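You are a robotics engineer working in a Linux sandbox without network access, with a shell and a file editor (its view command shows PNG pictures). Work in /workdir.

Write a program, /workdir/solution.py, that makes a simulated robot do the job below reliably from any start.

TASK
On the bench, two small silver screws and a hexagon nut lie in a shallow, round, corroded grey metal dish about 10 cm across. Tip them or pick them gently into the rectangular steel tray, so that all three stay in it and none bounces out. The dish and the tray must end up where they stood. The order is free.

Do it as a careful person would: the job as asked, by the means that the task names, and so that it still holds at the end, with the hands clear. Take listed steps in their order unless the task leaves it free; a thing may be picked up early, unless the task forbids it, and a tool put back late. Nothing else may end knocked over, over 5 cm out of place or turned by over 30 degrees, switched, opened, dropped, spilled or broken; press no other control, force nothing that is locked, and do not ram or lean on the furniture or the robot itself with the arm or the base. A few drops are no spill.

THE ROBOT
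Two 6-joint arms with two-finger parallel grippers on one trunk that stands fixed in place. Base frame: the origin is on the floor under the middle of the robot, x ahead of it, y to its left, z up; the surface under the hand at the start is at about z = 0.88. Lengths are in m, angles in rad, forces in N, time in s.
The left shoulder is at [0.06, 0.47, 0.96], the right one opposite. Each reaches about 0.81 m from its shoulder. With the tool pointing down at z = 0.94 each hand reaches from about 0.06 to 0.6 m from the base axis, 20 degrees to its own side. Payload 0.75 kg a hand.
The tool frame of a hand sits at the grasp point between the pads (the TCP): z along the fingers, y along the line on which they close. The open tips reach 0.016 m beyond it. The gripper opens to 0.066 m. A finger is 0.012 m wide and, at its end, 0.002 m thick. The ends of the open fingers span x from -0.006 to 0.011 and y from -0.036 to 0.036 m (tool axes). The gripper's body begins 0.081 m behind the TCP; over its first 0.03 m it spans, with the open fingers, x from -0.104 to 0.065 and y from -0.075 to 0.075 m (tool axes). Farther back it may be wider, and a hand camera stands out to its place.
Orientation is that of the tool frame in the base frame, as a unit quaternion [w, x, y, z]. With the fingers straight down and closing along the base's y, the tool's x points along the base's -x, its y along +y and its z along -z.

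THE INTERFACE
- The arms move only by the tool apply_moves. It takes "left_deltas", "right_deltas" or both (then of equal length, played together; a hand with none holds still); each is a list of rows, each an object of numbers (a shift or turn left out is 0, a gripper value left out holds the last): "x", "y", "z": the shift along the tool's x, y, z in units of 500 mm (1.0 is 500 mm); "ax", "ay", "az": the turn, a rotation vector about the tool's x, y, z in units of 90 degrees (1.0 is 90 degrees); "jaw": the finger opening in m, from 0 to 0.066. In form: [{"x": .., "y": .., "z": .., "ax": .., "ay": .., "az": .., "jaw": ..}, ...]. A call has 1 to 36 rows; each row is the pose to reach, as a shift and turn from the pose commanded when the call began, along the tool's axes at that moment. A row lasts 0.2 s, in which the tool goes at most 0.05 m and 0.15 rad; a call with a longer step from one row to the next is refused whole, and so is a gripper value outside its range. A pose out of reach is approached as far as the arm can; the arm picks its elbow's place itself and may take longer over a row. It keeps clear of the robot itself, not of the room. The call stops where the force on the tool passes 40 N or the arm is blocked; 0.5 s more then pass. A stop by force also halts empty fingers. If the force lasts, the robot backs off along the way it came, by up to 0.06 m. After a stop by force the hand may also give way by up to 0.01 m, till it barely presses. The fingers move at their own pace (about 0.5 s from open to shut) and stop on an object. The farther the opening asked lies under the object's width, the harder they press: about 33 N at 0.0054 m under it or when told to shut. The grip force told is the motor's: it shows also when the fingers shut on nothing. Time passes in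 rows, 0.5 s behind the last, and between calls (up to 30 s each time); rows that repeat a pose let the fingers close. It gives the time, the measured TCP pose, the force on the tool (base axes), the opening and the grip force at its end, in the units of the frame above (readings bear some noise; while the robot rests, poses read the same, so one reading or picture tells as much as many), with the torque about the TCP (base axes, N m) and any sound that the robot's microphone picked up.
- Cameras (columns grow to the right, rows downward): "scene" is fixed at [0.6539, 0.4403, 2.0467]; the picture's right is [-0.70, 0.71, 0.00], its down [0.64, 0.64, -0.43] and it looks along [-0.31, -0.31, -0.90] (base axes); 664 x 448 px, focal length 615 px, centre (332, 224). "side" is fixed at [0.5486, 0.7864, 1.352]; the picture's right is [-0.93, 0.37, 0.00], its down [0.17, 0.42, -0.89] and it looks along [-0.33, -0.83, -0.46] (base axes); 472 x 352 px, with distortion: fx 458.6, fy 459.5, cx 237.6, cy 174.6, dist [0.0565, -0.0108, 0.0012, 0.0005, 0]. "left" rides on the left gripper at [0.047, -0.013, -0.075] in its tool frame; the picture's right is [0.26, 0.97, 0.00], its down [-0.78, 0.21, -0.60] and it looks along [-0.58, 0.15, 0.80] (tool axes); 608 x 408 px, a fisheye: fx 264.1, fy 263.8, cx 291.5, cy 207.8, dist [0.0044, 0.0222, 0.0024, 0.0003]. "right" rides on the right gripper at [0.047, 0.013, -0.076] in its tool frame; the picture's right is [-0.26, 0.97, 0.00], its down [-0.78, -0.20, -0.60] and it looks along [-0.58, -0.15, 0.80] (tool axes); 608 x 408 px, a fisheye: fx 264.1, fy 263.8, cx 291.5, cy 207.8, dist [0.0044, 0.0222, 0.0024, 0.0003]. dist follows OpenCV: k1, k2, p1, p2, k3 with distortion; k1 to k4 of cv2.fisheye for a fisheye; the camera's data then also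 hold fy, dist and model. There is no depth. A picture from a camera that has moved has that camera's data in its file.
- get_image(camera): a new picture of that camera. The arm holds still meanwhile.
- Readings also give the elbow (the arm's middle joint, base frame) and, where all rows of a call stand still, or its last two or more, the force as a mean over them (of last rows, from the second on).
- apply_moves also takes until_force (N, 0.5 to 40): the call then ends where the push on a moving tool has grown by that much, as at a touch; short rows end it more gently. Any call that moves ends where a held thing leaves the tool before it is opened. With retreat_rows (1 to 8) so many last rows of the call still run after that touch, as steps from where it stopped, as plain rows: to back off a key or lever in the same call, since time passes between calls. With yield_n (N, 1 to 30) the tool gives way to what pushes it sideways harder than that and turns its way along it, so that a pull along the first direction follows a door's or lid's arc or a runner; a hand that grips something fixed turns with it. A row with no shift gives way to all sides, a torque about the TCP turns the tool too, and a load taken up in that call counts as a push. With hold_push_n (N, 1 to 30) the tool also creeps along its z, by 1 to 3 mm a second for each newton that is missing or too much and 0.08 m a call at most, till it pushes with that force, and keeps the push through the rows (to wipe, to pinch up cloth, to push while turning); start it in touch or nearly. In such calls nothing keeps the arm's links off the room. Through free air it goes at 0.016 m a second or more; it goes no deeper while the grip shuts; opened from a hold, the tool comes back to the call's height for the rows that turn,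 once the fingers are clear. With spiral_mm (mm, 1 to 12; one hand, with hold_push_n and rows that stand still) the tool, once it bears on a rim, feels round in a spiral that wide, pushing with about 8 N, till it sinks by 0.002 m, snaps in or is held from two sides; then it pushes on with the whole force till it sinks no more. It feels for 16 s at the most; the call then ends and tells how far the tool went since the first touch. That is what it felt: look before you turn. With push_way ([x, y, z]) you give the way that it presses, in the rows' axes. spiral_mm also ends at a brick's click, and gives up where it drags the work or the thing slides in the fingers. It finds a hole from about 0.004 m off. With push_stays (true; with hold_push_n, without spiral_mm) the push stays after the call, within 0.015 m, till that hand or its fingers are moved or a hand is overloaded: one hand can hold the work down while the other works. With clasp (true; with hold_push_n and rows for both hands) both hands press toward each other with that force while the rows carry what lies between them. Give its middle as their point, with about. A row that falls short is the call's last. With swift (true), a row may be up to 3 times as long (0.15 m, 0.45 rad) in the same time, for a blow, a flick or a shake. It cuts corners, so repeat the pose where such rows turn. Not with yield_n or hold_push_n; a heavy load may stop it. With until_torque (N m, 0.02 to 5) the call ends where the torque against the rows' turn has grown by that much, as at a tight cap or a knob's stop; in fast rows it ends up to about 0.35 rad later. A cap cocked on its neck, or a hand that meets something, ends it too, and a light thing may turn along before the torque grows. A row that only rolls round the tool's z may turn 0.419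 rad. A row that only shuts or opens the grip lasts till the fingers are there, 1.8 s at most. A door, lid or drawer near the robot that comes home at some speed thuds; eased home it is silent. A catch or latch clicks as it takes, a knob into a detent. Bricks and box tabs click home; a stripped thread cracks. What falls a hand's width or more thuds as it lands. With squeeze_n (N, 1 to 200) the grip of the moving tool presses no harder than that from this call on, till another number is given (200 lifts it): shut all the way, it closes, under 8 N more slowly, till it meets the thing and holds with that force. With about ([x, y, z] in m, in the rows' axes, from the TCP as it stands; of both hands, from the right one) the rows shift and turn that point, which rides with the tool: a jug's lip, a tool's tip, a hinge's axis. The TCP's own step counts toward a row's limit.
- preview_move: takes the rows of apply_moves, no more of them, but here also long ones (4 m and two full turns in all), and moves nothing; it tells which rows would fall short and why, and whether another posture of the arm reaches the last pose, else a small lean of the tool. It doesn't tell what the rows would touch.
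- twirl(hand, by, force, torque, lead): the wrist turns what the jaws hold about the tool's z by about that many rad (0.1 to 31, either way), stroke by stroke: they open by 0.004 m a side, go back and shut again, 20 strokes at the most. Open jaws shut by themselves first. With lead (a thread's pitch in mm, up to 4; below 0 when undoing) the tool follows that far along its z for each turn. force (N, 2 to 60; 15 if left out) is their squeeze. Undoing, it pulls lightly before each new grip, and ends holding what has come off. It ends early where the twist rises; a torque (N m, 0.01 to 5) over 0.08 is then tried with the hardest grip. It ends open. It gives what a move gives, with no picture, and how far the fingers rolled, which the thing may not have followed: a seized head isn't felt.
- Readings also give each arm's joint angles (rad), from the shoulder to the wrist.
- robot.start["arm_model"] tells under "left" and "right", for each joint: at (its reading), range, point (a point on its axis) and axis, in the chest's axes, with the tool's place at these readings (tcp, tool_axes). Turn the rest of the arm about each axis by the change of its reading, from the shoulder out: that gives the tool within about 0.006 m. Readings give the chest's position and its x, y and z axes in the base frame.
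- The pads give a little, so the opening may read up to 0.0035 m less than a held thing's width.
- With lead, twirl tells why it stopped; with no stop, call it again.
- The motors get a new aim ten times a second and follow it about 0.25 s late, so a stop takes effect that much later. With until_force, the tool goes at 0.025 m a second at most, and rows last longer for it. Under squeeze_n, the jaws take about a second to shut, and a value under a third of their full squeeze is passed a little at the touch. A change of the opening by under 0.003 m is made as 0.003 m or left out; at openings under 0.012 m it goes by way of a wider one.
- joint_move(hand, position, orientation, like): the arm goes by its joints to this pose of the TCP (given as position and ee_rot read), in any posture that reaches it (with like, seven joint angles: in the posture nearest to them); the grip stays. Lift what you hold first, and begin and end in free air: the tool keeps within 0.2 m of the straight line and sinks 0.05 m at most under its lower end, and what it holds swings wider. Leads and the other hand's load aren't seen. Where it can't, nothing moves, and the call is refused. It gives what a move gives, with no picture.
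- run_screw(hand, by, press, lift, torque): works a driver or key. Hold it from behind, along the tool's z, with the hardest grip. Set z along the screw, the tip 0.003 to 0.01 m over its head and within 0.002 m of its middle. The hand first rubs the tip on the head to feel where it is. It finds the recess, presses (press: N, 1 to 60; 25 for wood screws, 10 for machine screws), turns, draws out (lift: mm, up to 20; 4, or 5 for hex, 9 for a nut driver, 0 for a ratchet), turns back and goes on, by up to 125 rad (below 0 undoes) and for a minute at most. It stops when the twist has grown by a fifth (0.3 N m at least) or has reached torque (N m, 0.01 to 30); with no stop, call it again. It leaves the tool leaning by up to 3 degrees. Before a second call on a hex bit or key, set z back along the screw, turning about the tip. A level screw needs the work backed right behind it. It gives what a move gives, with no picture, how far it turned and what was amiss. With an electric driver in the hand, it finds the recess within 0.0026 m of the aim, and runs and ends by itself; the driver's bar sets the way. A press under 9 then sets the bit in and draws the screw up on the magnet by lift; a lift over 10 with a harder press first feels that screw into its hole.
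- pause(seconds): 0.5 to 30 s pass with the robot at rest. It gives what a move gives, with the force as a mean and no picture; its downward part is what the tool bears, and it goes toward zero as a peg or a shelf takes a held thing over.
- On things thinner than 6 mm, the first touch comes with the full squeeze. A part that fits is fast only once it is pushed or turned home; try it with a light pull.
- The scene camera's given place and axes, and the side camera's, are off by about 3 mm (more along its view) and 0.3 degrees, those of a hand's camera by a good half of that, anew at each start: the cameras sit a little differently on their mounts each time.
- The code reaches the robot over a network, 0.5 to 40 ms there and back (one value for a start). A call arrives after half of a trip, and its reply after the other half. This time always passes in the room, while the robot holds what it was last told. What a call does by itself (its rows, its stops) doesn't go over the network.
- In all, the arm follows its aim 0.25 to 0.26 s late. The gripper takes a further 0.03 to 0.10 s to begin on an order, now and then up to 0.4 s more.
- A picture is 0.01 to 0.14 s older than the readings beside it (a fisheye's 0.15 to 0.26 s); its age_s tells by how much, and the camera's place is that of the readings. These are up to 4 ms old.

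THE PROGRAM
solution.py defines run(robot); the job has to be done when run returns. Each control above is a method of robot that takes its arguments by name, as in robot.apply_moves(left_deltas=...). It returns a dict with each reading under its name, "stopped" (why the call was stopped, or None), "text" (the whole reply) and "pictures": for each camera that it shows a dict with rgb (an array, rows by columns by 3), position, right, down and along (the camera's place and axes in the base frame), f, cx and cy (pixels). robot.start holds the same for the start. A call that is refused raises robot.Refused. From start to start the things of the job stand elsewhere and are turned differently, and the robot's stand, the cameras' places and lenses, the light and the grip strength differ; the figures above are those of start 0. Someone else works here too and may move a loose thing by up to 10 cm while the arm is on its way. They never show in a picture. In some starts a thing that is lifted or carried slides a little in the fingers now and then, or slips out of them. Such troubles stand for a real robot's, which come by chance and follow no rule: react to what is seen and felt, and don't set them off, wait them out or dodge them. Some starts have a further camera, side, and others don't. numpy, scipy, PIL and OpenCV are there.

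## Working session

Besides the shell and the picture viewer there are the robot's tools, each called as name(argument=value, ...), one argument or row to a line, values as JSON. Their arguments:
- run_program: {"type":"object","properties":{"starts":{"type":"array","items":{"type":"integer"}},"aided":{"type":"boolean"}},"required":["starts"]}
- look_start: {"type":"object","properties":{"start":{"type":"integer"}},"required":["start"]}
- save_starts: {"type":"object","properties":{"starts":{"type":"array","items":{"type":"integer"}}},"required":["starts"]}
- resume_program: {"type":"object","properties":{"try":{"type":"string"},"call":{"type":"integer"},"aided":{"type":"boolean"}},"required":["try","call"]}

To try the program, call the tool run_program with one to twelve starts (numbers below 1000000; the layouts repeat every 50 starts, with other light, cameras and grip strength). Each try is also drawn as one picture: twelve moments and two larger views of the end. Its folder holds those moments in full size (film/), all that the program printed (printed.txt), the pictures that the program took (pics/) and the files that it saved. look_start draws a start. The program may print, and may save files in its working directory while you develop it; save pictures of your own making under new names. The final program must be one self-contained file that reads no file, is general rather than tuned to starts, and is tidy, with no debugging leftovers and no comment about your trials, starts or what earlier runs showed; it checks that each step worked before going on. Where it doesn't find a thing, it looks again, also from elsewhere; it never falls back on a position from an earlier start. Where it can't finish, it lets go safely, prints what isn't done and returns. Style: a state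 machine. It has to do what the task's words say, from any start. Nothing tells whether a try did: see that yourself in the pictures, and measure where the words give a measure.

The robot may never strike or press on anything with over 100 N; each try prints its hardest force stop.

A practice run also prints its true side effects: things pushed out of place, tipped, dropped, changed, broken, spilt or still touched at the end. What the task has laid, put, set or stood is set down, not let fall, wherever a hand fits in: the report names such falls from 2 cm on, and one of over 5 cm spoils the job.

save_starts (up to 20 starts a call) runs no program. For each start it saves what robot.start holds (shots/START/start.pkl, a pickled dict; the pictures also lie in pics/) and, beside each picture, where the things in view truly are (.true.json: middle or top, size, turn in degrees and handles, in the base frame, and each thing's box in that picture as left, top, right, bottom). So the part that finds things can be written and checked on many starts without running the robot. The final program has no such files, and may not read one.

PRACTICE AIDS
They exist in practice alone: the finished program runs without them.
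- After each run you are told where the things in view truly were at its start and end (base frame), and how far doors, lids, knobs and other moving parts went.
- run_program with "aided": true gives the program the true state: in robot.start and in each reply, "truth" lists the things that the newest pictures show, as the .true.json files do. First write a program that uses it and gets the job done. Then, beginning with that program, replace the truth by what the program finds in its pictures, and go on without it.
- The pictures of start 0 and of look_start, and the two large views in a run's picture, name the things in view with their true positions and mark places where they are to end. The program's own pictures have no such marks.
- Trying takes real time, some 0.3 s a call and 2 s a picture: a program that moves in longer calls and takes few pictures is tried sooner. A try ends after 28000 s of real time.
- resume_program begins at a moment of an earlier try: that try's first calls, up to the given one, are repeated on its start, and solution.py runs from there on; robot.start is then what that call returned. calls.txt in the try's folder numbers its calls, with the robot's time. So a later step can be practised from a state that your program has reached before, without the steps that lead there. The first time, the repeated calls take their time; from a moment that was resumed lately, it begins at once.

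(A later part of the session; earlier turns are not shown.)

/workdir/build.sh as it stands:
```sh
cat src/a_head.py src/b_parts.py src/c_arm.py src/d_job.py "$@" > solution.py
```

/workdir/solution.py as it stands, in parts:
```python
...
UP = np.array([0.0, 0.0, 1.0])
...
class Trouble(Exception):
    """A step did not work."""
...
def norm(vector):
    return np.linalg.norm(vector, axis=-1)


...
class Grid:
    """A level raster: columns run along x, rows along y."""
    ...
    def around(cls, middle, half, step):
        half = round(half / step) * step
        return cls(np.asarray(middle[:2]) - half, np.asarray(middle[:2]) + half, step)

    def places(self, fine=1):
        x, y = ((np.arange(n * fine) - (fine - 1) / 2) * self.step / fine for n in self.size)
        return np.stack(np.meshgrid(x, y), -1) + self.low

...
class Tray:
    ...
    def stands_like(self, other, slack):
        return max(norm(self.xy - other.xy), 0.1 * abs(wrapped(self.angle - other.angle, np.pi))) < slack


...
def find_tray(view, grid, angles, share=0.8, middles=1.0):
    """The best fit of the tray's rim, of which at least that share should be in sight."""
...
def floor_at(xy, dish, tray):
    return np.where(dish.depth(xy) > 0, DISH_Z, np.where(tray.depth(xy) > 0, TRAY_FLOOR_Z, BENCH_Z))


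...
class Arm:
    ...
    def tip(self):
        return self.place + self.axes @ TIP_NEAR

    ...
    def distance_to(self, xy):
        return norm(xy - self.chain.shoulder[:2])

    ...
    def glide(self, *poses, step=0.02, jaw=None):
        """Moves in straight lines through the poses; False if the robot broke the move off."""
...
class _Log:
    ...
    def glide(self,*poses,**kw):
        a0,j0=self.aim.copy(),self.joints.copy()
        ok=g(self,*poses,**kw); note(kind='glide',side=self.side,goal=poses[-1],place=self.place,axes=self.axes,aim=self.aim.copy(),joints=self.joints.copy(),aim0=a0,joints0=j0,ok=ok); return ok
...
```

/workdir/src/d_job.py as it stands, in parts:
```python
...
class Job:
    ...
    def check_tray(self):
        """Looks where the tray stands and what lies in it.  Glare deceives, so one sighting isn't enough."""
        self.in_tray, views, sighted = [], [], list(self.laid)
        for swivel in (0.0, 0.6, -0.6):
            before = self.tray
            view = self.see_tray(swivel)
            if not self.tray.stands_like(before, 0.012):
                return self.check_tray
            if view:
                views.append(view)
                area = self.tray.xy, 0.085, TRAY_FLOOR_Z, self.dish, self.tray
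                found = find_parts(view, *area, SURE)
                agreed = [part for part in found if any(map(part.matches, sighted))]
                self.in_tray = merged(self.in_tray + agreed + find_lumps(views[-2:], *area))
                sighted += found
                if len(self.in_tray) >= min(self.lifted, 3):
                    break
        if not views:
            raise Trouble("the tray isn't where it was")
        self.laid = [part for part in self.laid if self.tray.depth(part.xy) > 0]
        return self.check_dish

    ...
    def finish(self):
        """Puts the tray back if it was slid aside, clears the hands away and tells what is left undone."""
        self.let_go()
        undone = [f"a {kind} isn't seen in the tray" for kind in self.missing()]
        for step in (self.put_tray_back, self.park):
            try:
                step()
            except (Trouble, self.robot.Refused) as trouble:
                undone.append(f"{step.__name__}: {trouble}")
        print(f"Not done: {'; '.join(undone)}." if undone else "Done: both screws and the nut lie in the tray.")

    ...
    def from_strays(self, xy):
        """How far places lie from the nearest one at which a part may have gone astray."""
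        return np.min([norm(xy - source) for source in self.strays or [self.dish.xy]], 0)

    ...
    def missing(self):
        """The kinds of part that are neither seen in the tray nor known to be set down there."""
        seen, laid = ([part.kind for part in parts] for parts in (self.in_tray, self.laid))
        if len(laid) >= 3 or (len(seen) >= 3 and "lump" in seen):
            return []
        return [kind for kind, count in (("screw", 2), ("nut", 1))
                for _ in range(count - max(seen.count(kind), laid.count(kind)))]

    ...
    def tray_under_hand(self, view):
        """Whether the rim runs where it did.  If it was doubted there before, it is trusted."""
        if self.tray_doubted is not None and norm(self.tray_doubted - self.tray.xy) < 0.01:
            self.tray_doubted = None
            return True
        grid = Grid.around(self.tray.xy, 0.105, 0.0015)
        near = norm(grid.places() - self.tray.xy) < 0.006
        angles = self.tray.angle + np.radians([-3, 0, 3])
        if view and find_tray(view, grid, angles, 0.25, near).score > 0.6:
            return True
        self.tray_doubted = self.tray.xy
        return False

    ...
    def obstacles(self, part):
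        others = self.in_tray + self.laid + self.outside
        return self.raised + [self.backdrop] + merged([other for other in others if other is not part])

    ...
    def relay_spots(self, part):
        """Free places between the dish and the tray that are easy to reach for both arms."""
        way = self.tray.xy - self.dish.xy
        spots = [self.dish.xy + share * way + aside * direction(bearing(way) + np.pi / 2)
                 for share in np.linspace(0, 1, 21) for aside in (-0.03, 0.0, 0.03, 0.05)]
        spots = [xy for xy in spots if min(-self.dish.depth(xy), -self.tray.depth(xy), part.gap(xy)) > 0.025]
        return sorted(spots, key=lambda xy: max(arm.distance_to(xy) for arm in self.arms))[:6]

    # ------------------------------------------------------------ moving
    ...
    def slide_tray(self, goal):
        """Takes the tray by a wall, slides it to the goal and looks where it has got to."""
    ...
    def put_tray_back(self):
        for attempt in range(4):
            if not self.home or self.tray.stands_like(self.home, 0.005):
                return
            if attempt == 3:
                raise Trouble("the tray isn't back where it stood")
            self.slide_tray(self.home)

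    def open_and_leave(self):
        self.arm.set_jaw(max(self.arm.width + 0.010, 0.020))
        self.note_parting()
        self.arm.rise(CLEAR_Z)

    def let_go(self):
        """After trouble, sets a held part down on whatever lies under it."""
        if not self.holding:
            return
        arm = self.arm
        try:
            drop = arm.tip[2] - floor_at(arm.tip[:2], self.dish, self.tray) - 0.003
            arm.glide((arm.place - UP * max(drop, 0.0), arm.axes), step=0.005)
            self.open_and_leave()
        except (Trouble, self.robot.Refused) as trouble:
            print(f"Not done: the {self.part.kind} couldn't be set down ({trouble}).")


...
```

```bash
cd /workdir && python - <<'E'
def sub(f,a,b):
    s=open(f).read(); assert s.count(a)==1,(f,a,s.count(a)); open(f,'w').write(s.replace(a,b))
J='src/d_job.py'
sub(J,'''        grid = Grid.around(self.tray.xy, 0.105, 0.0015)
        near = norm(grid.places() - self.tray.xy) < 0.006
        angles = self.tray.angle + np.radians([-3, 0, 3])
        if view and find_tray(view, grid, angles, 0.25, near).score > 0.6:
            return True
        self.tray_doubted''','''        if view:
            grid, angles = Grid.around(self.tray.xy, 0.16, 0.0015), self.tray.angle + np.radians([-3, 0, 3])
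            away = norm(grid.places() - self.tray.xy)
            here, anywhere = (find_tray(view, grid, angles, 0.25, away < reach).score for reach in (0.006, 0.08))
            if here > max(0.55, anywhere - 0.09):
                return True
        self.tray_doubted''')
sub(J,'''        others = self.in_tray + self.laid + self.outside
''','''        others = self.outside + self.in_tray + (self.laid if len(self.in_tray) < len(self.laid) else [])
''')
sub(J,'''        return sorted(spots, key=lambda xy: max(arm.distance_to(xy) for arm in self.arms))[:6]
''','''        return sorted(spots, key=lambda xy: (self.from_strays(xy) < 0.04,
                                             max(arm.distance_to(xy) for arm in self.arms)))[:6]
''')
sub(J,'''        undone = [f"a {kind} isn't seen in the tray" for kind in self.missing()]
        for step in (self.put_tray_back, self.park):
            try:
                step()
            except (Trouble, self.robot.Refused) as trouble:
                undone.append(f"{step.__name__}: {trouble}")
        print(''','''        undone = [f"a {kind} isn't seen in the tray" for kind in self.missing()]
        undone += self.attempt(self.put_tray_back, self.park)
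        print(''')
sub(J,'''        for attempt in range(4):
            if not self.home or self.tray.stands_like(self.home, 0.005):
                return
            if attempt == 3:
                raise Trouble("the tray isn't back where it stood")
            self.slide_tray(self.home)
''','''        slides = 0
        while self.home and not (self.tray and self.tray.stands_like(self.home, 0.005)):
            if slides == 3 or not (self.dish and self.tray):
                raise Trouble("the tray isn't back where it stood")
            self.slide_tray(self.home)
            slides += 1
''')
sub(J,'''    def let_go(self):
        """After trouble, sets a held part down on whatever lies under it."""
        if not self.holding:
            return
        arm = self.arm
        try:
            drop = arm.tip[2] - floor_at(arm.tip[:2], self.dish, self.tray) - 0.003
            arm.glide((arm.place - UP * max(drop, 0.0), arm.axes), step=0.005)
            self.open_and_leave()
        except (Trouble, self.robot.Refused) as trouble:
            print(f"Not done: the {self.part.kind} couldn't be set down ({trouble}).")
''','''    def sink(self):
        arm = self.arm
        height = arm.tip[2] - floor_at(arm.tip[:2], self.dish, self.tray)
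        arm.glide((arm.place - UP * max(height - 0.003, 0.0), arm.axes), step=0.005)

    def let_go(self):
        """After trouble, sets a held part down on whatever lies under it."""
        if self.holding:
            for failure in self.attempt(self.sink, self.open_and_leave):
                print(failure)

    def attempt(self, *steps):
        """Takes each step, even if one before it has failed; returns what went wrong."""
        failures = []
        for step in steps:
            try:
                step()
            except (Trouble, self.robot.Refused) as trouble:
                failures.append(f"{step.__name__}: {trouble}")
        return failures
''')
E
sh build.sh; awk '{ if (length($0)>120) print FILENAME": "FNR": "length($0) }' solution.py; python - <<'E'
import ast,re
src=open('/workdir/solution.py').read(); t=ast.parse(src)
names=set()
for n in ast.walk(t):
    if isinstance(n,(ast.FunctionDef,ast.ClassDef)): names.add(n.name)
    if isinstance(n,ast.Name) and isinstance(n.ctx,ast.Store): names.add(n.id)
    if isinstance(n,ast.Attribute) and isinstance(n.ctx,ast.Store): names.add(n.attr)
    if isinstance(n,ast.alias): names.add(n.asname or n.name)
print([n for n in names if len(re.findall(r'\b'+n+r'\b',src))<2])
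for f in ast.walk(t):
    if isinstance(f,ast.FunctionDef):
        st={n.id for n in ast.walk(f) if isinstance(n,ast.Name) and isinstance(n.ctx,ast.Store)}|{a.arg for a in f.args.args}
        ld={n.id for n in ast.walk(f) if isinstance(n,ast.Name) and isinstance(n.ctx,ast.Load)}
        if st-ld-{'_'}: print(f.name,st-ld-{'_'})
E
wc -l solution.py
```

```text
[]
1426 solution.py
```

```bash
cd /workdir && grep -c -i "truth\|pickle\|open(" solution.py; cp -r src old/src_018; md5sum solution.py
```

```text
1
264fa38ca521093ac75ea28aba850a6a  solution.py
```

run_program(
  starts=[160,161,162,163,164,167,168,169,170,171,172,173],
)

```text
start 160: the program ran to its end; ended at 143 s after 74 calls; force stops 0; side effects: none; picture: runs/018_start160/film.png
truly, at the start (base frame, m): loose screw middle [0.437, -0.003, 0.896], turned -90.0 degrees; steel parts tray middle [0.404, 0.194, 0.891], turned -125.0 degrees; loose screw middle [0.418, -0.057, 0.896], turned 129.0 degrees; large nut middle [0.455, -0.04, 0.896], turned -90.0 degrees; corroded end plate middle [0.43, -0.03, 0.886], turned -90.0 degrees; shaft nut middle [0.615, 0.03, 1.026], turned -70.0 degrees; ribbed pulley middle [0.615, 0.03, 1.017], turned -70.0 degrees; fitted regulator middle [0.591, 0.25, 1.022], turned -90.0 degrees; pulley-up alternator middle [0.615, 0.03, 0.956], turned -70.0 degrees; bright rotor middle [0.613, -0.11, 0.929], turned -90.0 degrees; upper right drawer middle [0.391, -0.198, 0.736], slid to 0.0 (shut 0.0, open 0.32); clean alternator middle [0.62, 0.25, 0.956], turned -90.0 degrees; rusty rotor middle [0.613, -0.23, 0.929], turned -90.0 degrees; upper middle drawer middle [0.391, 0.327, 0.736], slid to 0.0 (shut 0.0, open 0.32)
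truly, at the end (base frame, m): loose screw middle [0.404, 0.193, 0.888], turned -62.0 degrees; steel parts tray middle [0.404, 0.194, 0.891], turned -125.0 degrees; loose screw middle [0.382, 0.164, 0.888], turned 154.0 degrees; large nut middle [0.425, 0.224, 0.888], turned -18.0 degrees; vice handle middle [0.66, -0.616, 0.942], turned to 2160.0 degrees (shut 0.0, open 6480.0); vice jaw middle [0.66, -0.528, 0.958], slid to 0.03 (shut 0.0, open 0.09)
truly, parts that move: upper right drawer slides from 0 (shut) to 320 (open) mm: 0 at the start, 0 to 0 on the way, 0 at the end; upper middle drawer slides from 0 (shut) to 320 (open) mm: 0 at the start, 0 to 0 on the way, 0 at the end; vice handle turns from 0 (shut) to 6480 (open) degrees: 2160 at the start, 2160 to 2160 on the way, 2160 at the end; vice jaw slides from 0 (shut) to 90 (open) mm: 30 at the start, 30 to 30 on the way, 30 at the end; lower right drawer slides from 0 (shut) to 320 (open) mm: 0 at the start, 0 to 0 on the way, 0 at the end; lower middle drawer slides from 0 (shut) to 320 (open) mm: 0 at the start, 0 to 0 on the way, 0 at the end
Done: both screws and the nut lie in the tray.

start 161: the program ran to its end; ended at 140 s after 74 calls; force stops 0; side effects: none; picture: runs/018_start161/film.png
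truly, at the start (base frame, m): loose screw middle [0.487, -0.003, 0.896], turned -90.0 degrees; steel parts tray middle [0.367, 0.138, 0.891], turned -39.0 degrees; loose screw middle [0.468, -0.057, 0.896], turned 129.0 degrees; large nut middle [0.505, -0.04, 0.896], turned -90.0 degrees; corroded end plate middle [0.48, -0.03, 0.886], turned -90.0 degrees; fitted regulator middle [0.641, 0.25, 1.022], turned -90.0 degrees; upper right drawer middle [0.441, -0.198, 0.736], slid to 0.0 (shut 0.0, open 0.32); shaft nut middle [0.665, 0.03, 1.026], turned -70.0 degrees; ribbed pulley middle [0.665, 0.03, 1.017], turned -70.0 degrees; pulley-up alternator middle [0.665, 0.03, 0.956], turned -70.0 degrees; bright rotor middle [0.663, -0.11, 0.929], turned -90.0 degrees; clean alternator middle [0.67, 0.25, 0.956], turned -90.0 degrees; rusty rotor middle [0.663, -0.23, 0.929], turned -90.0 degrees; upper middle drawer middle [0.441, 0.327, 0.736], slid to 0.0 (shut 0.0, open 0.32)
truly, at the end (base frame, m): loose screw middle [0.367, 0.139, 0.888], turned -68.0 degrees; steel parts tray middle [0.367, 0.138, 0.891], turned -39.0 degrees; loose screw middle [0.396, 0.116, 0.888], turned 153.0 degrees; large nut middle [0.335, 0.161, 0.888], turned -107.0 degrees
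truly, parts that move: upper right drawer slides from 0 (shut) to 320 (open) mm: 0 at the start, 0 to 0 on the way, 0 at the end; upper middle drawer slides from 0 (shut) to 320 (open) mm: 0 at the start, 0 to 0 on the way, 0 at the end; lower right drawer slides from 0 (shut) to 320 (open) mm: 0 at the start, 0 to 0 on the way, 0 at the end; lower middle drawer slides from 0 (shut) to 320 (open) mm: 0 at the start, 0 to 0 on the way, 0 at the end
Done: both screws and the nut lie in the tray.

start 162: the program ran to its end; ended at 139 s after 74 calls; force stops 0; side effects: none; picture: runs/018_start162/film.png
truly, at the start (base frame, m): loose screw middle [0.487, 0.047, 0.896], turned -90.0 degrees; steel parts tray middle [0.421, 0.252, 0.891], turned -157.0 degrees; loose screw middle [0.468, -0.007, 0.896], turned 129.0 degrees; large nut middle [0.505, 0.01, 0.896], turned -90.0 degrees; corroded end plate middle [0.48, 0.02, 0.886], turned -90.0 degrees; fitted regulator middle [0.641, 0.3, 1.022], turned -90.0 degrees; regulator screw middle [0.651, 0.323, 1.009], turned -90.0 degrees; clean alternator middle [0.67, 0.3, 0.956], turned -90.0 degrees; shaft nut middle [0.665, 0.08, 1.026], turned -70.0 degrees; ribbed pulley middle [0.665, 0.08, 1.017], turned -70.0 degrees; upper middle drawer middle [0.441, 0.377, 0.736], slid to 0.0 (shut 0.0, open 0.32); upper right drawer middle [0.441, -0.148, 0.736], slid to 0.0 (shut 0.0, open 0.32); pulley-up alternator middle [0.665, 0.08, 0.956], turned -70.0 degrees; bright rotor middle [0.663, -0.06, 0.929], turned -90.0 degrees; rusty rotor middle [0.663, -0.18, 0.929], turned -90.0 degrees
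truly, at the end (base frame, m): loose screw middle [0.387, 0.239, 0.888], turned -21.0 degrees; steel parts tray middle [0.421, 0.252, 0.891], turned -157.0 degrees; loose screw middle [0.42, 0.253, 0.888], turned 169.0 degrees; large nut middle [0.455, 0.267, 0.888], turned -86.0 degrees
truly, parts that move: upper middle drawer slides from 0 (shut) to 320 (open) mm: 0 at the start, 0 to 0 on the way, 0 at the end; upper right drawer slides from 0 (shut) to 320 (open) mm: 0 at the start, 0 to 0 on the way, 0 at the end; lower right drawer slides from 0 (shut) to 320 (open) mm: 0 at the start, 0 to 0 on the way, 0 at the end; lower middle drawer slides from 0 (shut) to 320 (open) mm: 0 at the start, 0 to 0 on the way, 0 at the end
Done: both screws and the nut lie in the tray.

start 163: the program ran to its end; ended at 144 s after 74 calls; force stops 0; side effects: none; picture: runs/018_start163/film.png
truly, at the start (base frame, m): loose screw middle [0.437, -0.003, 0.896], turned -90.0 degrees; steel parts tray middle [0.393, 0.2, 0.891], turned -41.0 degrees; loose screw middle [0.418, -0.057, 0.896], turned 129.0 degrees; large nut middle [0.455, -0.04, 0.896], turned -90.0 degrees; corroded end plate middle [0.43, -0.03, 0.886], turned -90.0 degrees; fitted regulator middle [0.591, 0.25, 1.022], turned -90.0 degrees; shaft nut middle [0.615, 0.03, 1.026], turned -70.0 degrees; ribbed pulley middle [0.615, 0.03, 1.017], turned -70.0 degrees; regulator screw middle [0.601, 0.226, 1.009], turned -90.0 degrees; pulley-up alternator middle [0.615, 0.03, 0.956], turned -70.0 degrees; bright rotor middle [0.613, -0.11, 0.929], turned -90.0 degrees; clean alternator middle [0.62, 0.25, 0.956], turned -90.0 degrees; upper right drawer middle [0.391,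 -0.198, 0.736], slid to 0.0 (shut 0.0, open 0.32); rusty rotor middle [0.613, -0.23, 0.929], turned -90.0 degrees; upper middle drawer middle [0.391, 0.327, 0.736], slid to 0.0 (shut 0.0, open 0.32)
truly, at the end (base frame, m): loose screw middle [0.421, 0.179, 0.888], turned -60.0 degrees; steel parts tray middle [0.393, 0.2, 0.891], turned -41.0 degrees; loose screw middle [0.394, 0.2, 0.888], turned 158.0 degrees; large nut middle [0.365, 0.226, 0.888], turned -39.0 degrees; black screwdriver middle [0.414, 0.694, 0.892], turned -35.0 degrees; sealed white parts bag middle [0.508, 0.663, 0.904]; T-handle wrench middle [0.389, 0.837, 0.887], turned -90.0 degrees; cross-peen hammer middle [0.31, 0.865, 0.894], turned -102.0 degrees; flat clear wrapper middle [0.544, 0.862, 0.881], its own corners [[0.511, 0.929, 0.881], [0.494, 0.806, 0.88], [0.578, 0.794, 0.881], [0.595, 0.917, 0.881]], 100% lying open
truly, parts that move: upper right drawer slides from 0 (shut) to 320 (open) mm: 0 at the start, 0 to 0 on the way, 0 at the end; upper middle drawer slides from 0 (shut) to 320 (open) mm: 0 at the start, 0 to 0 on the way, 0 at the end; lower right drawer slides from 0 (shut) to 320 (open) mm: 0 at the start, 0 to 0 on the way, 0 at the end; lower middle drawer slides from 0 (shut) to 320 (open) mm: 0 at the start, 0 to 0 on the way, 0 at the end
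Done: both screws and the nut lie in the tray.

start 164: the program ran to its end; ended at 142 s after 74 calls; force stops 0; side effects: none; picture: runs/018_start164/film.png
truly, at the start (base frame, m): loose screw middle [0.487, -0.003, 0.896], turned -90.0 degrees; steel parts tray middle [0.391, 0.214, 0.891], turned 134.0 degrees; loose screw middle [0.468, -0.057, 0.896], turned 129.0 degrees; large nut middle [0.505, -0.04, 0.896], turned -90.0 degrees; corroded end plate middle [0.48, -0.03, 0.886], turned -90.0 degrees; upper right drawer middle [0.441, -0.198, 0.736], slid to 0.0 (shut 0.0, open 0.32); fitted regulator middle [0.641, 0.25, 1.022], turned -90.0 degrees; regulator screw middle [0.651, 0.226, 1.009], turned -90.0 degrees; shaft nut middle [0.665, 0.03, 1.026], turned -70.0 degrees; ribbed pulley middle [0.665, 0.03, 1.017], turned -70.0 degrees; regulator screw middle [0.651, 0.273, 1.009], turned -90.0 degrees; bright rotor middle [0.663, -0.11, 0.929], turned -90.0 degrees; pulley-up alternator middle [0.665, 0.03, 0.956], turned -70.0 degrees; upper middle drawer middle [0.441, 0.327, 0.736], slid to 0.0 (shut 0.0, open 0.32); rusty rotor middle [0.663, -0.23, 0.929], turned -90.0 degrees; clean alternator middle [0.67, 0.25, 0.956], turned -90.0 degrees
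truly, at the end (base frame, m): loose screw middle [0.417, 0.189, 0.888], turned -61.0 degrees; steel parts tray middle [0.389, 0.213, 0.891], turned 134.0 degrees; loose screw middle [0.392, 0.216, 0.888], turned 159.0 degrees; large nut middle [0.363, 0.241, 0.888], turned -82.0 degrees; sealed white parts bag middle [0.558, 0.663, 0.904]
truly, parts that move: upper right drawer slides from 0 (shut) to 320 (open) mm: 0 at the start, 0 to 0 on the way, 0 at the end; upper middle drawer slides from 0 (shut) to 320 (open) mm: 0 at the start, 0 to 0 on the way, 0 at the end; lower middle drawer slides from 0 (shut) to 320 (open) mm: 0 at the start, 0 to 0 on the way, 0 at the end; lower right drawer slides from 0 (shut) to 320 (open) mm: 0 at the start, 0 to 0 on the way, 0 at the end
Done: both screws and the nut lie in the tray.

start 167: the program ran to its end; ended at 146 s after 76 calls; force stops 0; side effects: none; picture: runs/018_start167/film.png
truly, at the start (base frame, m): loose screw middle [0.437, -0.003, 0.896], turned -90.0 degrees; steel parts tray middle [0.369, 0.185, 0.891], turned 4.0 degrees; loose screw middle [0.418, -0.057, 0.896], turned 129.0 degrees; large nut middle [0.455, -0.04, 0.896], turned -90.0 degrees; corroded end plate middle [0.43, -0.03, 0.886], turned -90.0 degrees; fitted regulator middle [0.591, 0.25, 1.022], turned -90.0 degrees; shaft nut middle [0.615, 0.03, 1.026], turned -70.0 degrees; ribbed pulley middle [0.615, 0.03, 1.017], turned -70.0 degrees; bright rotor middle [0.613, -0.11, 0.929], turned -90.0 degrees; pulley-up alternator middle [0.615, 0.03, 0.956], turned -70.0 degrees; clean alternator middle [0.62, 0.25, 0.956], turned -90.0 degrees; upper right drawer middle [0.391, -0.198, 0.736],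 slid to 0.0 (shut 0.0, open 0.32); rusty rotor middle [0.613, -0.23, 0.929], turned -90.0 degrees; upper middle drawer middle [0.391, 0.327, 0.736], slid to 0.0 (shut 0.0, open 0.32)
truly, at the end (base frame, m): loose screw middle [0.333, 0.183, 0.888], turned -35.0 degrees; steel parts tray middle [0.369, 0.185, 0.891], turned 4.0 degrees; loose screw middle [0.373, 0.183, 0.888], turned 146.0 degrees; large nut middle [0.407, 0.189, 0.888], turned -39.0 degrees; black screwdriver middle [0.413, 0.694, 0.892], turned -35.0 degrees; sealed white parts bag middle [0.508, 0.663, 0.904]; T-handle wrench middle [0.389, 0.837, 0.887], turned -90.0 degrees; cross-peen hammer middle [0.31, 0.865, 0.894], turned -102.0 degrees; red case latch middle [0.581, 0.824, 0.909], turned to 0.0 degrees (shut 0.0, open 80.0); flat clear wrapper middle [0.544, 0.862, 0.881], its own corners [[0.511, 0.929, 0.881], [0.494, 0.806, 0.88], [0.578, 0.794, 0.881], [0.595, 0.918, 0.881]], 100% lying open; vice handle middle [0.66, -0.615, 0.942], turned to 2160.0 degrees (shut 0.0, open 6480.0); vice jaw middle [0.66, -0.528, 0.958], slid to 0.03 (shut 0.0, open 0.09)
truly, parts that move: upper right drawer slides from 0 (shut) to 320 (open) mm: 0 at the start, 0 to 0 on the way, 0 at the end; upper middle drawer slides from 0 (shut) to 320 (open) mm: 0 at the start, 0 to 0 on the way, 0 at the end; vice handle turns from 0 (shut) to 6480 (open) degrees: 2160 at the start, 2160 to 2160 on the way, 2160 at the end; vice jaw slides from 0 (shut) to 90 (open) mm: 30 at the start, 30 to 30 on the way, 30 at the end; red case latch turns from 0 (shut) to 80 (open) degrees: 0 at the start, 0 to 0 on the way, 0 at the end; lower right drawer slides from 0 (shut) to 320 (open) mm: 0 at the start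, 0 to 0 on the way, 0 at the end; lower middle drawer slides from 0 (shut) to 320 (open) mm: 0 at the start, 0 to 0 on the way, 0 at the end
Done: both screws and the nut lie in the tray.

start 168: the program ran to its end; ended at 136 s after 74 calls; force stops 0; side effects: none; picture: runs/018_start168/film.png
truly, at the start (base frame, m): loose screw middle [0.437, -0.003, 0.896], turned -90.0 degrees; steel parts tray middle [0.401, 0.108, 0.891], turned 172.0 degrees; loose screw middle [0.418, -0.057, 0.896], turned 129.0 degrees; large nut middle [0.455, -0.04, 0.896], turned -90.0 degrees; corroded end plate middle [0.43, -0.03, 0.886], turned -90.0 degrees; shaft nut middle [0.615, 0.03, 1.026], turned -70.0 degrees; ribbed pulley middle [0.615, 0.03, 1.017], turned -70.0 degrees; fitted regulator middle [0.591, 0.25, 1.022], turned -90.0 degrees; regulator screw middle [0.601, 0.226, 1.009], turned -90.0 degrees; pulley-up alternator middle [0.615, 0.03, 0.956], turned -70.0 degrees; regulator screw middle [0.601, 0.273, 1.009], turned -90.0 degrees; clean alternator middle [0.62, 0.25, 0.956], turned -90.0 degrees; bright rotor middle [0.613, -0.11, 0.929], turned -90.0 degrees; upper right drawer middle [0.391, -0.198, 0.736], slid to 0.0 (shut 0.0, open 0.32); rusty rotor middle [0.613, -0.23, 0.929], turned -90.0 degrees; upper middle drawer middle [0.391, 0.327, 0.736], slid to 0.0 (shut 0.0, open 0.32)
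truly, at the end (base frame, m): loose screw middle [0.363, 0.113, 0.888], turned -55.0 degrees; steel parts tray middle [0.401, 0.108, 0.891], turned 172.0 degrees; loose screw middle [0.402, 0.109, 0.888], turned 148.0 degrees; large nut middle [0.438, 0.103, 0.888], turned -44.0 degrees; black screwdriver middle [0.414, 0.694, 0.892], turned -35.0 degrees; sealed white parts bag middle [0.508, 0.663, 0.904]; vice handle middle [0.66, -0.616, 0.942], turned to 2160.0 degrees (shut 0.0, open 6480.0); vice jaw middle [0.66, -0.528, 0.958], slid to 0.03 (shut 0.0, open 0.09)
truly, parts that move: upper right drawer slides from 0 (shut) to 320 (open) mm: 0 at the start, 0 to 0 on the way, 0 at the end; upper middle drawer slides from 0 (shut) to 320 (open) mm: 0 at the start, 0 to 0 on the way, 0 at the end; vice handle turns from 0 (shut) to 6480 (open) degrees: 2160 at the start, 2160 to 2160 on the way, 2160 at the end; vice jaw slides from 0 (shut) to 90 (open) mm: 30 at the start, 30 to 30 on the way, 30 at the end; lower right drawer slides from 0 (shut) to 320 (open) mm: 0 at the start, 0 to 0 on the way, 0 at the end; lower middle drawer slides from 0 (shut) to 320 (open) mm: 0 at the start, 0 to 0 on the way, 0 at the end
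Done: both screws and the nut lie in the tray.

start 169: the program ran to its end; ended at 138 s after 74 calls; force stops 0; side effects: none; picture: runs/018_start169/film.png
truly, at the start (base frame, m): loose screw middle [0.437, -0.003, 0.896], turned -90.0 degrees; steel parts tray middle [0.384, 0.218, 0.891], turned -60.0 degrees; loose screw middle [0.418, -0.057, 0.896], turned 129.0 degrees; large nut middle [0.455, -0.04, 0.896], turned -90.0 degrees; corroded end plate middle [0.43, -0.03, 0.886], turned -90.0 degrees; shaft nut middle [0.615, 0.03, 1.026], turned -70.0 degrees; fitted regulator middle [0.591, 0.25, 1.022], turned -90.0 degrees; ribbed pulley middle [0.615, 0.03, 1.017], turned -70.0 degrees; regulator screw middle [0.601, 0.226, 1.009], turned -90.0 degrees; upper right drawer middle [0.391, -0.198, 0.736], slid to 0.0 (shut 0.0, open 0.32); bright rotor middle [0.613, -0.11, 0.929], turned -90.0 degrees; pulley-up alternator middle [0.615, 0.03, 0.956], turned -70.0 degrees; rusty rotor middle [0.613, -0.23, 0.929], turned -90.0 degrees; clean alternator middle [0.62, 0.25, 0.956], turned -90.0 degrees
truly, at the end (base frame, m): loose screw middle [0.366, 0.252, 0.888], turned -55.0 degrees; steel parts tray middle [0.383, 0.218, 0.891], turned -60.0 degrees; loose screw middle [0.385, 0.22, 0.888], turned 161.0 degrees; large nut middle [0.404, 0.187, 0.888], turned -54.0 degrees; black screwdriver middle [0.413, 0.694, 0.892], turned -35.0 degrees; T-handle wrench middle [0.389, 0.837, 0.887], turned -90.0 degrees; sealed white parts bag middle [0.508, 0.663, 0.904]; cross-peen hammer middle [0.31, 0.865, 0.894], turned -102.0 degrees; flat clear wrapper middle [0.544, 0.862, 0.881], its own corners [[0.511, 0.929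, 0.881], [0.494, 0.806, 0.88], [0.578, 0.794, 0.881], [0.595, 0.918, 0.881]], 100% lying open; vice handle middle [0.66, -0.615, 0.942], turned to 2160.0 degrees (shut 0.0, open 6480.0); stubby screwdriver middle [0.368, 1.03, 0.897], turned -99.0 degrees
truly, parts that move: upper right drawer slides from 0 (shut) to 320 (open) mm: 0 at the start, 0 to 0 on the way, 0 at the end; vice handle turns from 0 (shut) to 6480 (open) degrees: 2160 at the start, 2160 to 2160 on the way, 2160 at the end; vice jaw slides from 0 (shut) to 90 (open) mm: 30 at the start, 30 to 30 on the way, 30 at the end; upper middle drawer slides from 0 (shut) to 320 (open) mm: 0 at the start, 0 to 0 on the way, 0 at the end; lower right drawer slides from 0 (shut) to 320 (open) mm: 0 at the start, 0 to 0 on the way, 0 at the end; lower middle drawer slides from 0 (shut) to 320 (open) mm: 0 at the start, 0 to 0 on the way, 0 at the end
Done: both screws and the nut lie in the tray.

start 170: the program ran to its end; ended at 146 s after 74 calls; force stops 0; side effects: none; picture: runs/018_start170/film.png
truly, at the start (base frame, m): loose screw middle [0.437, 0.047, 0.896], turned -90.0 degrees; steel parts tray middle [0.359, 0.316, 0.891], turned 142.0 degrees; loose screw middle [0.418, -0.007, 0.896], turned 129.0 degrees; large nut middle [0.455, 0.01, 0.896], turned -90.0 degrees; corroded end plate middle [0.43, 0.02, 0.886], turned -90.0 degrees; fitted regulator middle [0.591, 0.3, 1.022], turned -90.0 degrees; regulator screw middle [0.601, 0.276, 1.009], turned -90.0 degrees; regulator screw middle [0.601, 0.323, 1.009], turned -90.0 degrees; clean alternator middle [0.62, 0.3, 0.956], turned -90.0 degrees; shaft nut middle [0.615, 0.08, 1.026], turned -70.0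 degrees; ribbed pulley middle [0.615, 0.08, 1.017], turned -70.0 degrees; pulley-up alternator middle [0.615, 0.08, 0.956], turned -70.0 degrees; bright rotor middle [0.613, -0.06, 0.929], turned -90.0 degrees; upper right drawer middle [0.391, -0.148, 0.736], slid to 0.0 (shut 0.0, open 0.32); upper middle drawer middle [0.391, 0.377, 0.736], slid to 0.0 (shut 0.0, open 0.32); rusty rotor middle [0.613, -0.18, 0.929], turned -90.0 degrees
truly, at the end (base frame, m): loose screw middle [0.36, 0.318, 0.888], turned -47.0 degrees; steel parts tray middle [0.359, 0.316, 0.891], turned 142.0 degrees; loose screw middle [0.39, 0.297, 0.888], turned 169.0 degrees; large nut middle [0.329, 0.341, 0.888], turned -85.0 degrees; sealed white parts bag middle [0.508, 0.713, 0.904]
truly, parts that move: upper right drawer slides from 0 (shut) to 320 (open) mm: 0 at the start, 0 to 0 on the way, 0 at the end; upper middle drawer slides from 0 (shut) to 320 (open) mm: 0 at the start, 0 to 0 on the way, 0 at the end; lower right drawer slides from 0 (shut) to 320 (open) mm: 0 at the start, 0 to 0 on the way, 0 at the end; lower middle drawer slides from 0 (shut) to 320 (open) mm: 0 at the start, 0 to 0 on the way, 0 at the end
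Done: both screws and the nut lie in the tray.

start 171: the program ran to its end; ended at 353 s after 173 calls; force stops 0; side effects: none; picture: runs/018_start171/film.png
truly, at the start (base frame, m): loose screw middle [0.437, 0.047, 0.896], turned -90.0 degrees; steel parts tray middle [0.367, 0.287, 0.891], turned 44.0 degrees; loose screw middle [0.418, -0.007, 0.896], turned 129.0 degrees; large nut middle [0.455, 0.01, 0.896], turned -90.0 degrees; corroded end plate middle [0.43, 0.02, 0.886], turned -90.0 degrees; fitted regulator middle [0.591, 0.3, 1.022], turned -90.0 degrees; regulator screw middle [0.601, 0.276, 1.009], turned -90.0 degrees; regulator screw middle [0.601, 0.323, 1.009], turned -90.0 degrees; shaft nut middle [0.615, 0.08, 1.026], turned -70.0 degrees; ribbed pulley middle [0.615, 0.08, 1.017], turned -70.0 degrees; bright rotor middle [0.613, -0.06, 0.929], turned -90.0 degrees; upper right drawer middle [0.391, -0.148, 0.736], slid to 0.0 (shut 0.0, open 0.32); rusty rotor middle [0.613, -0.18, 0.929], turned -90.0 degrees; pulley-up alternator middle [0.615, 0.08, 0.956], turned -70.0 degrees; clean alternator middle [0.62, 0.3, 0.956], turned -90.0 degrees; upper middle drawer middle [0.391, 0.377, 0.736], slid to 0.0 (shut 0.0, open 0.32)
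truly, at the end (base frame, m): loose screw middle [0.355, 0.295, 0.888], turned 64.0 degrees; steel parts tray middle [0.366, 0.289, 0.891], turned 44.0 degrees; loose screw middle [0.338, 0.263, 0.895], turned -112.0 degrees; large nut middle [0.393, 0.314, 0.888], turned -85.0 degrees
truly, parts that move: upper right drawer slides from 0 (shut) to 320 (open) mm: 0 at the start, 0 to 0 on the way, 0 at the end; upper middle drawer slides from 0 (shut) to 320 (open) mm: 0 at the start, 0 to 0 on the way, 0 at the end; vice handle turns from 0 (shut) to 6480 (open) degrees: 2160 at the start, 2160 to 2160 on the way, 2160 at the end; lower right drawer slides from 0 (shut) to 320 (open) mm: 0 at the start, 0 to 0 on the way, 0 at the end; lower middle drawer slides from 0 (shut) to 320 (open) mm: 0 at the start, 0 to 0 on the way, 0 at the end
The screw slipped out of the fingers.
The screw slipped out of the fingers.
Done: both screws and the nut lie in the tray.

start 172: the program ran to its end; ended at 234 s after 121 calls; force stops 0; side effects: none; picture: runs/018_start172/film.png
truly, at the start (base frame, m): loose screw middle [0.437, -0.003, 0.896], turned -90.0 degrees; steel parts tray middle [0.382, 0.136, 0.891], turned 0.0 degrees; loose screw middle [0.418, -0.057, 0.896], turned 129.0 degrees; large nut middle [0.455, -0.04, 0.896], turned -90.0 degrees; corroded end plate middle [0.43, -0.03, 0.886], turned -90.0 degrees; fitted regulator middle [0.591, 0.25, 1.022], turned -90.0 degrees; shaft nut middle [0.615, 0.03, 1.026], turned -70.0 degrees; ribbed pulley middle [0.615, 0.03, 1.017], turned -70.0 degrees; clean alternator middle [0.62, 0.25, 0.956], turned -90.0 degrees; pulley-up alternator middle [0.615, 0.03, 0.956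], turned -70.0 degrees; bright rotor middle [0.613, -0.11, 0.929], turned -90.0 degrees; upper right drawer middle [0.391, -0.198, 0.736], slid to 0.0 (shut 0.0, open 0.32); upper middle drawer middle [0.391, 0.327, 0.736], slid to 0.0 (shut 0.0, open 0.32); rusty rotor middle [0.613, -0.23, 0.929], turned -90.0 degrees
truly, at the end (base frame, m): loose screw middle [0.383, 0.14, 0.888], turned -66.0 degrees; steel parts tray middle [0.381, 0.136, 0.891], turned 0.0 degrees; loose screw middle [0.344, 0.139, 0.888], turned -176.0 degrees; large nut middle [0.421, 0.135, 0.888], turned -43.0 degrees; black screwdriver middle [0.414, 0.694, 0.892], turned -35.0 degrees; sealed white parts bag middle [0.508, 0.663, 0.904]; T-handle wrench middle [0.389, 0.837, 0.887], turned -90.0 degrees; cross-peen hammer middle [0.31, 0.865, 0.894], turned -102.0 degrees; flat clear wrapper middle [0.544, 0.862, 0.881], its own corners [[0.511, 0.929, 0.881], [0.494, 0.806, 0.88], [0.578, 0.794, 0.881], [0.595, 0.917, 0.881]], 100% lying open; vice handle middle [0.66, -0.616, 0.942], turned to 2160.0 degrees (shut 0.0, open 6480.0)
truly, parts that move: upper right drawer slides from 0 (shut) to 320 (open) mm: 0 at the start, 0 to 0 on the way, 0 at the end; upper middle drawer slides from 0 (shut) to 320 (open) mm: 0 at the start, 0 to 0 on the way, 0 at the end; vice handle turns from 0 (shut) to 6480 (open) degrees: 2160 at the start, 2160 to 2160 on the way, 2160 at the end; vice jaw slides from 0 (shut) to 90 (open) mm: 30 at the start, 30 to 30 on the way, 30 at the end; lower right drawer slides from 0 (shut) to 320 (open) mm: 0 at the start, 0 to 0 on the way, 0 at the end; lower middle drawer slides from 0 (shut) to 320 (open) mm: 0 at the start, 0 to 0 on the way, 0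 at the end
Done: both screws and the nut lie in the tray.

start 173: the program ran to its end; ended at 134 s after 74 calls; force stops 0; side effects: none; picture: runs/018_start173/film.png
truly, at the start (base frame, m): loose screw middle [0.437, -0.053, 0.896], turned -90.0 degrees; steel parts tray middle [0.386, 0.134, 0.891], turned 94.0 degrees; loose screw middle [0.418, -0.107, 0.896], turned 129.0 degrees; large nut middle [0.455, -0.09, 0.896], turned -90.0 degrees; corroded end plate middle [0.43, -0.08, 0.886], turned -90.0 degrees; fitted regulator middle [0.591, 0.2, 1.022], turned -90.0 degrees; regulator screw middle [0.601, 0.176, 1.009], turned -90.0 degrees; shaft nut middle [0.615, -0.02, 1.026], turned -70.0 degrees; bright rotor middle [0.613, -0.16, 0.929], turned -90.0 degrees; ribbed pulley middle [0.615, -0.02, 1.017], turned -70.0 degrees; regulator screw middle [0.601, 0.223, 1.009], turned -90.0 degrees; rusty rotor middle [0.613, -0.28, 0.929], turned -90.0 degrees; pulley-up alternator middle [0.615, -0.02, 0.956], turned -70.0 degrees; upper right drawer middle [0.391, -0.248, 0.736], slid to 0.0 (shut 0.0, open 0.32); clean alternator middle [0.62, 0.2, 0.956], turned -90.0 degrees; upper middle drawer middle [0.391, 0.277, 0.736], slid to 0.0 (shut 0.0, open 0.32)
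truly, at the end (base frame, m): loose screw middle [0.385, 0.135, 0.888], turned -67.0 degrees; steel parts tray middle [0.386, 0.134, 0.891], turned 94.0 degrees; loose screw middle [0.383, 0.172, 0.888], turned 119.0 degrees; large nut middle [0.39, 0.099, 0.888], turned -63.0 degrees; vice jaw middle [0.66, -0.578, 0.958], slid to 0.03 (shut 0.0, open 0.09); vice handle middle [0.66, -0.665, 0.942], turned to 2160.0 degrees (shut 0.0, open 6480.0)
truly, parts that move: upper right drawer slides from 0 (shut) to 320 (open) mm: 0 at the start, 0 to 0 on the way, 0 at the end; upper middle drawer slides from 0 (shut) to 320 (open) mm: 0 at the start, 0 to 0 on the way, 0 at the end; vice jaw slides from 0 (shut) to 90 (open) mm: 30 at the start, 30 to 30 on the way, 30 at the end; vice handle turns from 0 (shut) to 6480 (open) degrees: 2160 at the start, 2160 to 2160 on the way, 2160 at the end; lower middle drawer slides from 0 (shut) to 320 (open) mm: 0 at the start, 0 to 0 on the way, 0 at the end; lower right drawer slides from 0 (shut) to 320 (open) mm: 0 at the start, 0 to 0 on the way, 0 at the end
Done: both screws and the nut lie in the tray.
```

View /workdir/runs/018_start171/film.png

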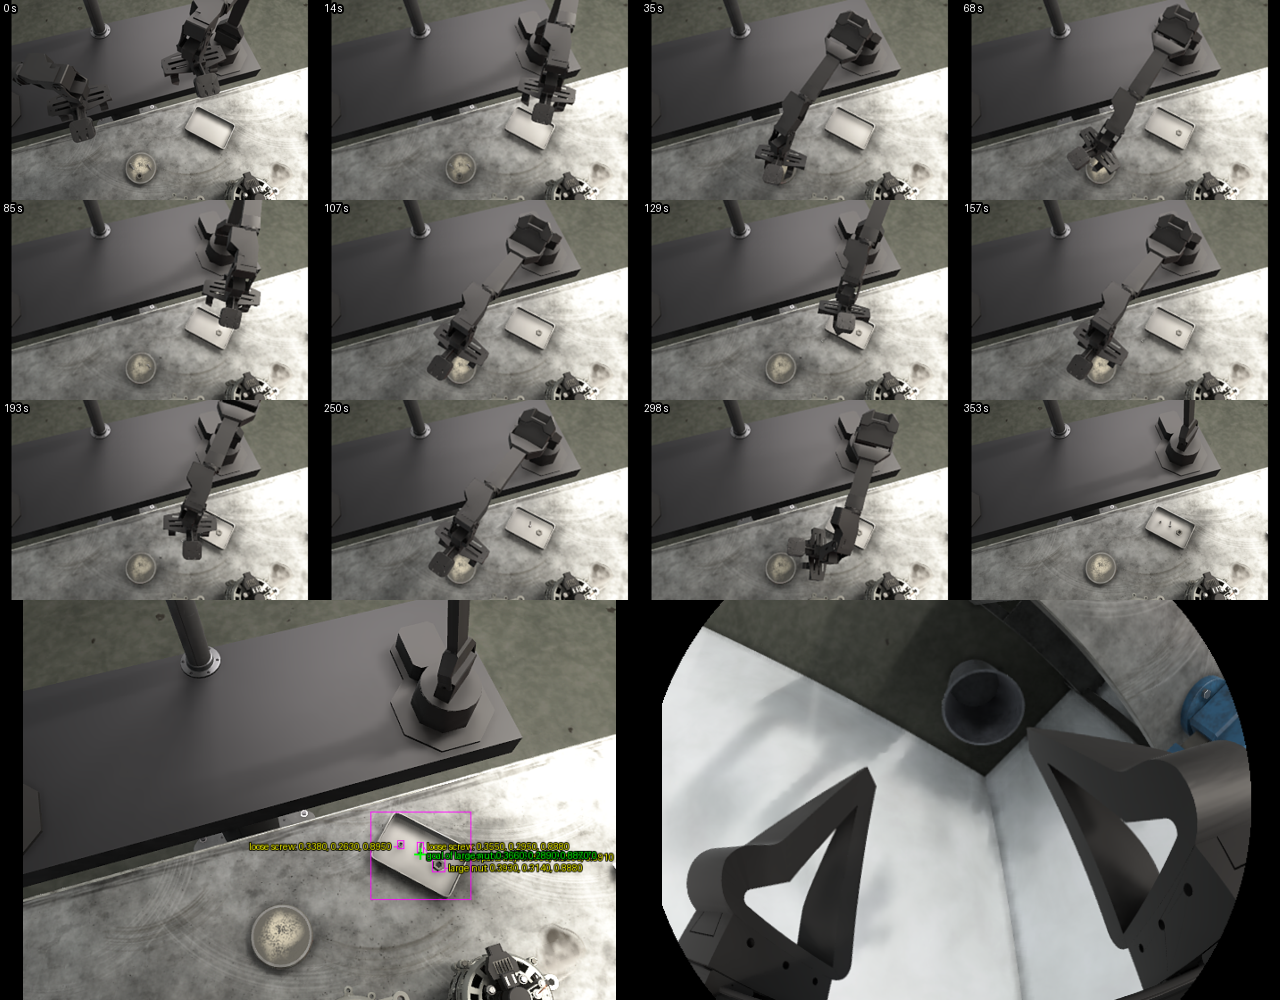

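```bash
cd /workdir && ls runs/018_start172/film runs/018_start172/pics | head -60 | tr '\n' ' '; awk '{printf "%s:%s ",$1,substr($4,1,5)}' runs/018_start172/calls.txt
```

```text
runs/018_start172/film: 00_0s.png 01_13s.png 02_28s.png 03_48s.png 04_59s.png 05_85s.png 06_97s.png 07_118s.png 08_143s.png 09_171s.png 10_199s.png 11_234s.png  runs/018_start172/pics: 000_left.json 000_left.png 000_right.json 000_right.png 000_scene.json 000_scene.png 000_side.json 000_side.png 004_scene.json 004_scene.png 009_left.json 009_left.png 013_left.json 013_left.png 017_left.json 017_left.png 028_left.json 028_left.png 032_left.json 032_left.png 041_scene.json 041_scene.png 046_left.json 046_left.png 050_left.json 050_left.png 054_left.json 054_left.png 058_left.json 058_left.png 062_left.json 062_left.png 072_left.json 072_left.png 080_left.json 080_left.png 084_left.json 084_left.png 088_left.json 088_left.png 092_left.json 092_left.png 095_left.json 095_left.png 105_left.json 1:joint 2:joint 3:get_i 4:joint 5:apply 6:pause 7:get_i 8:apply 9:pause 10:get_i 11:apply 12:pause 13:get_i 14:apply 15:apply 16:apply 17:apply 18:apply 19:apply 20:apply 21:pause 22:get_i 23:apply 24:pause 25:get_i 26:apply 27:apply 28:apply 29:apply 30:apply 31:joint 32:get_i 33:joint 34:apply 35:pause 36:get_i 37:apply 38:pause 39:get_i 40:apply 41:pause 42:get_i 43:apply 44:pause 45:get_i 46:apply 47:pause 48:get_i 49:apply 50:apply 51:apply 52:apply 53:apply 54:apply 55:pause 56:get_i 57:apply 58:apply 59:apply 60:apply 61:apply 62:pause 63:get_i 64:apply 65:pause 66:get_i 67:apply 68:pause 69:get_i 70:apply 71:pause 72:get_i 73:apply 74:pause 75:get_i 76:apply 77:apply 78:apply 79:apply 80:apply 81:apply 82:pause 83:get_i 84:apply 85:apply 86:apply 87:apply 88:apply 89:pause 90:get_i 91:apply 92:pause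 93:get_i 94:apply 95:pause 96:get_i 97:apply 98:pause 99:get_i 100:apply 101:pause 102:get_i 103:apply 104:apply 105:apply 106:apply 107:apply 108:apply 109:pause 110:get_i 111:apply 112:apply 113:apply 114:apply 115:apply 116:pause 117:get_i 118:apply 119:pause 120:get_i 121:joint 
```

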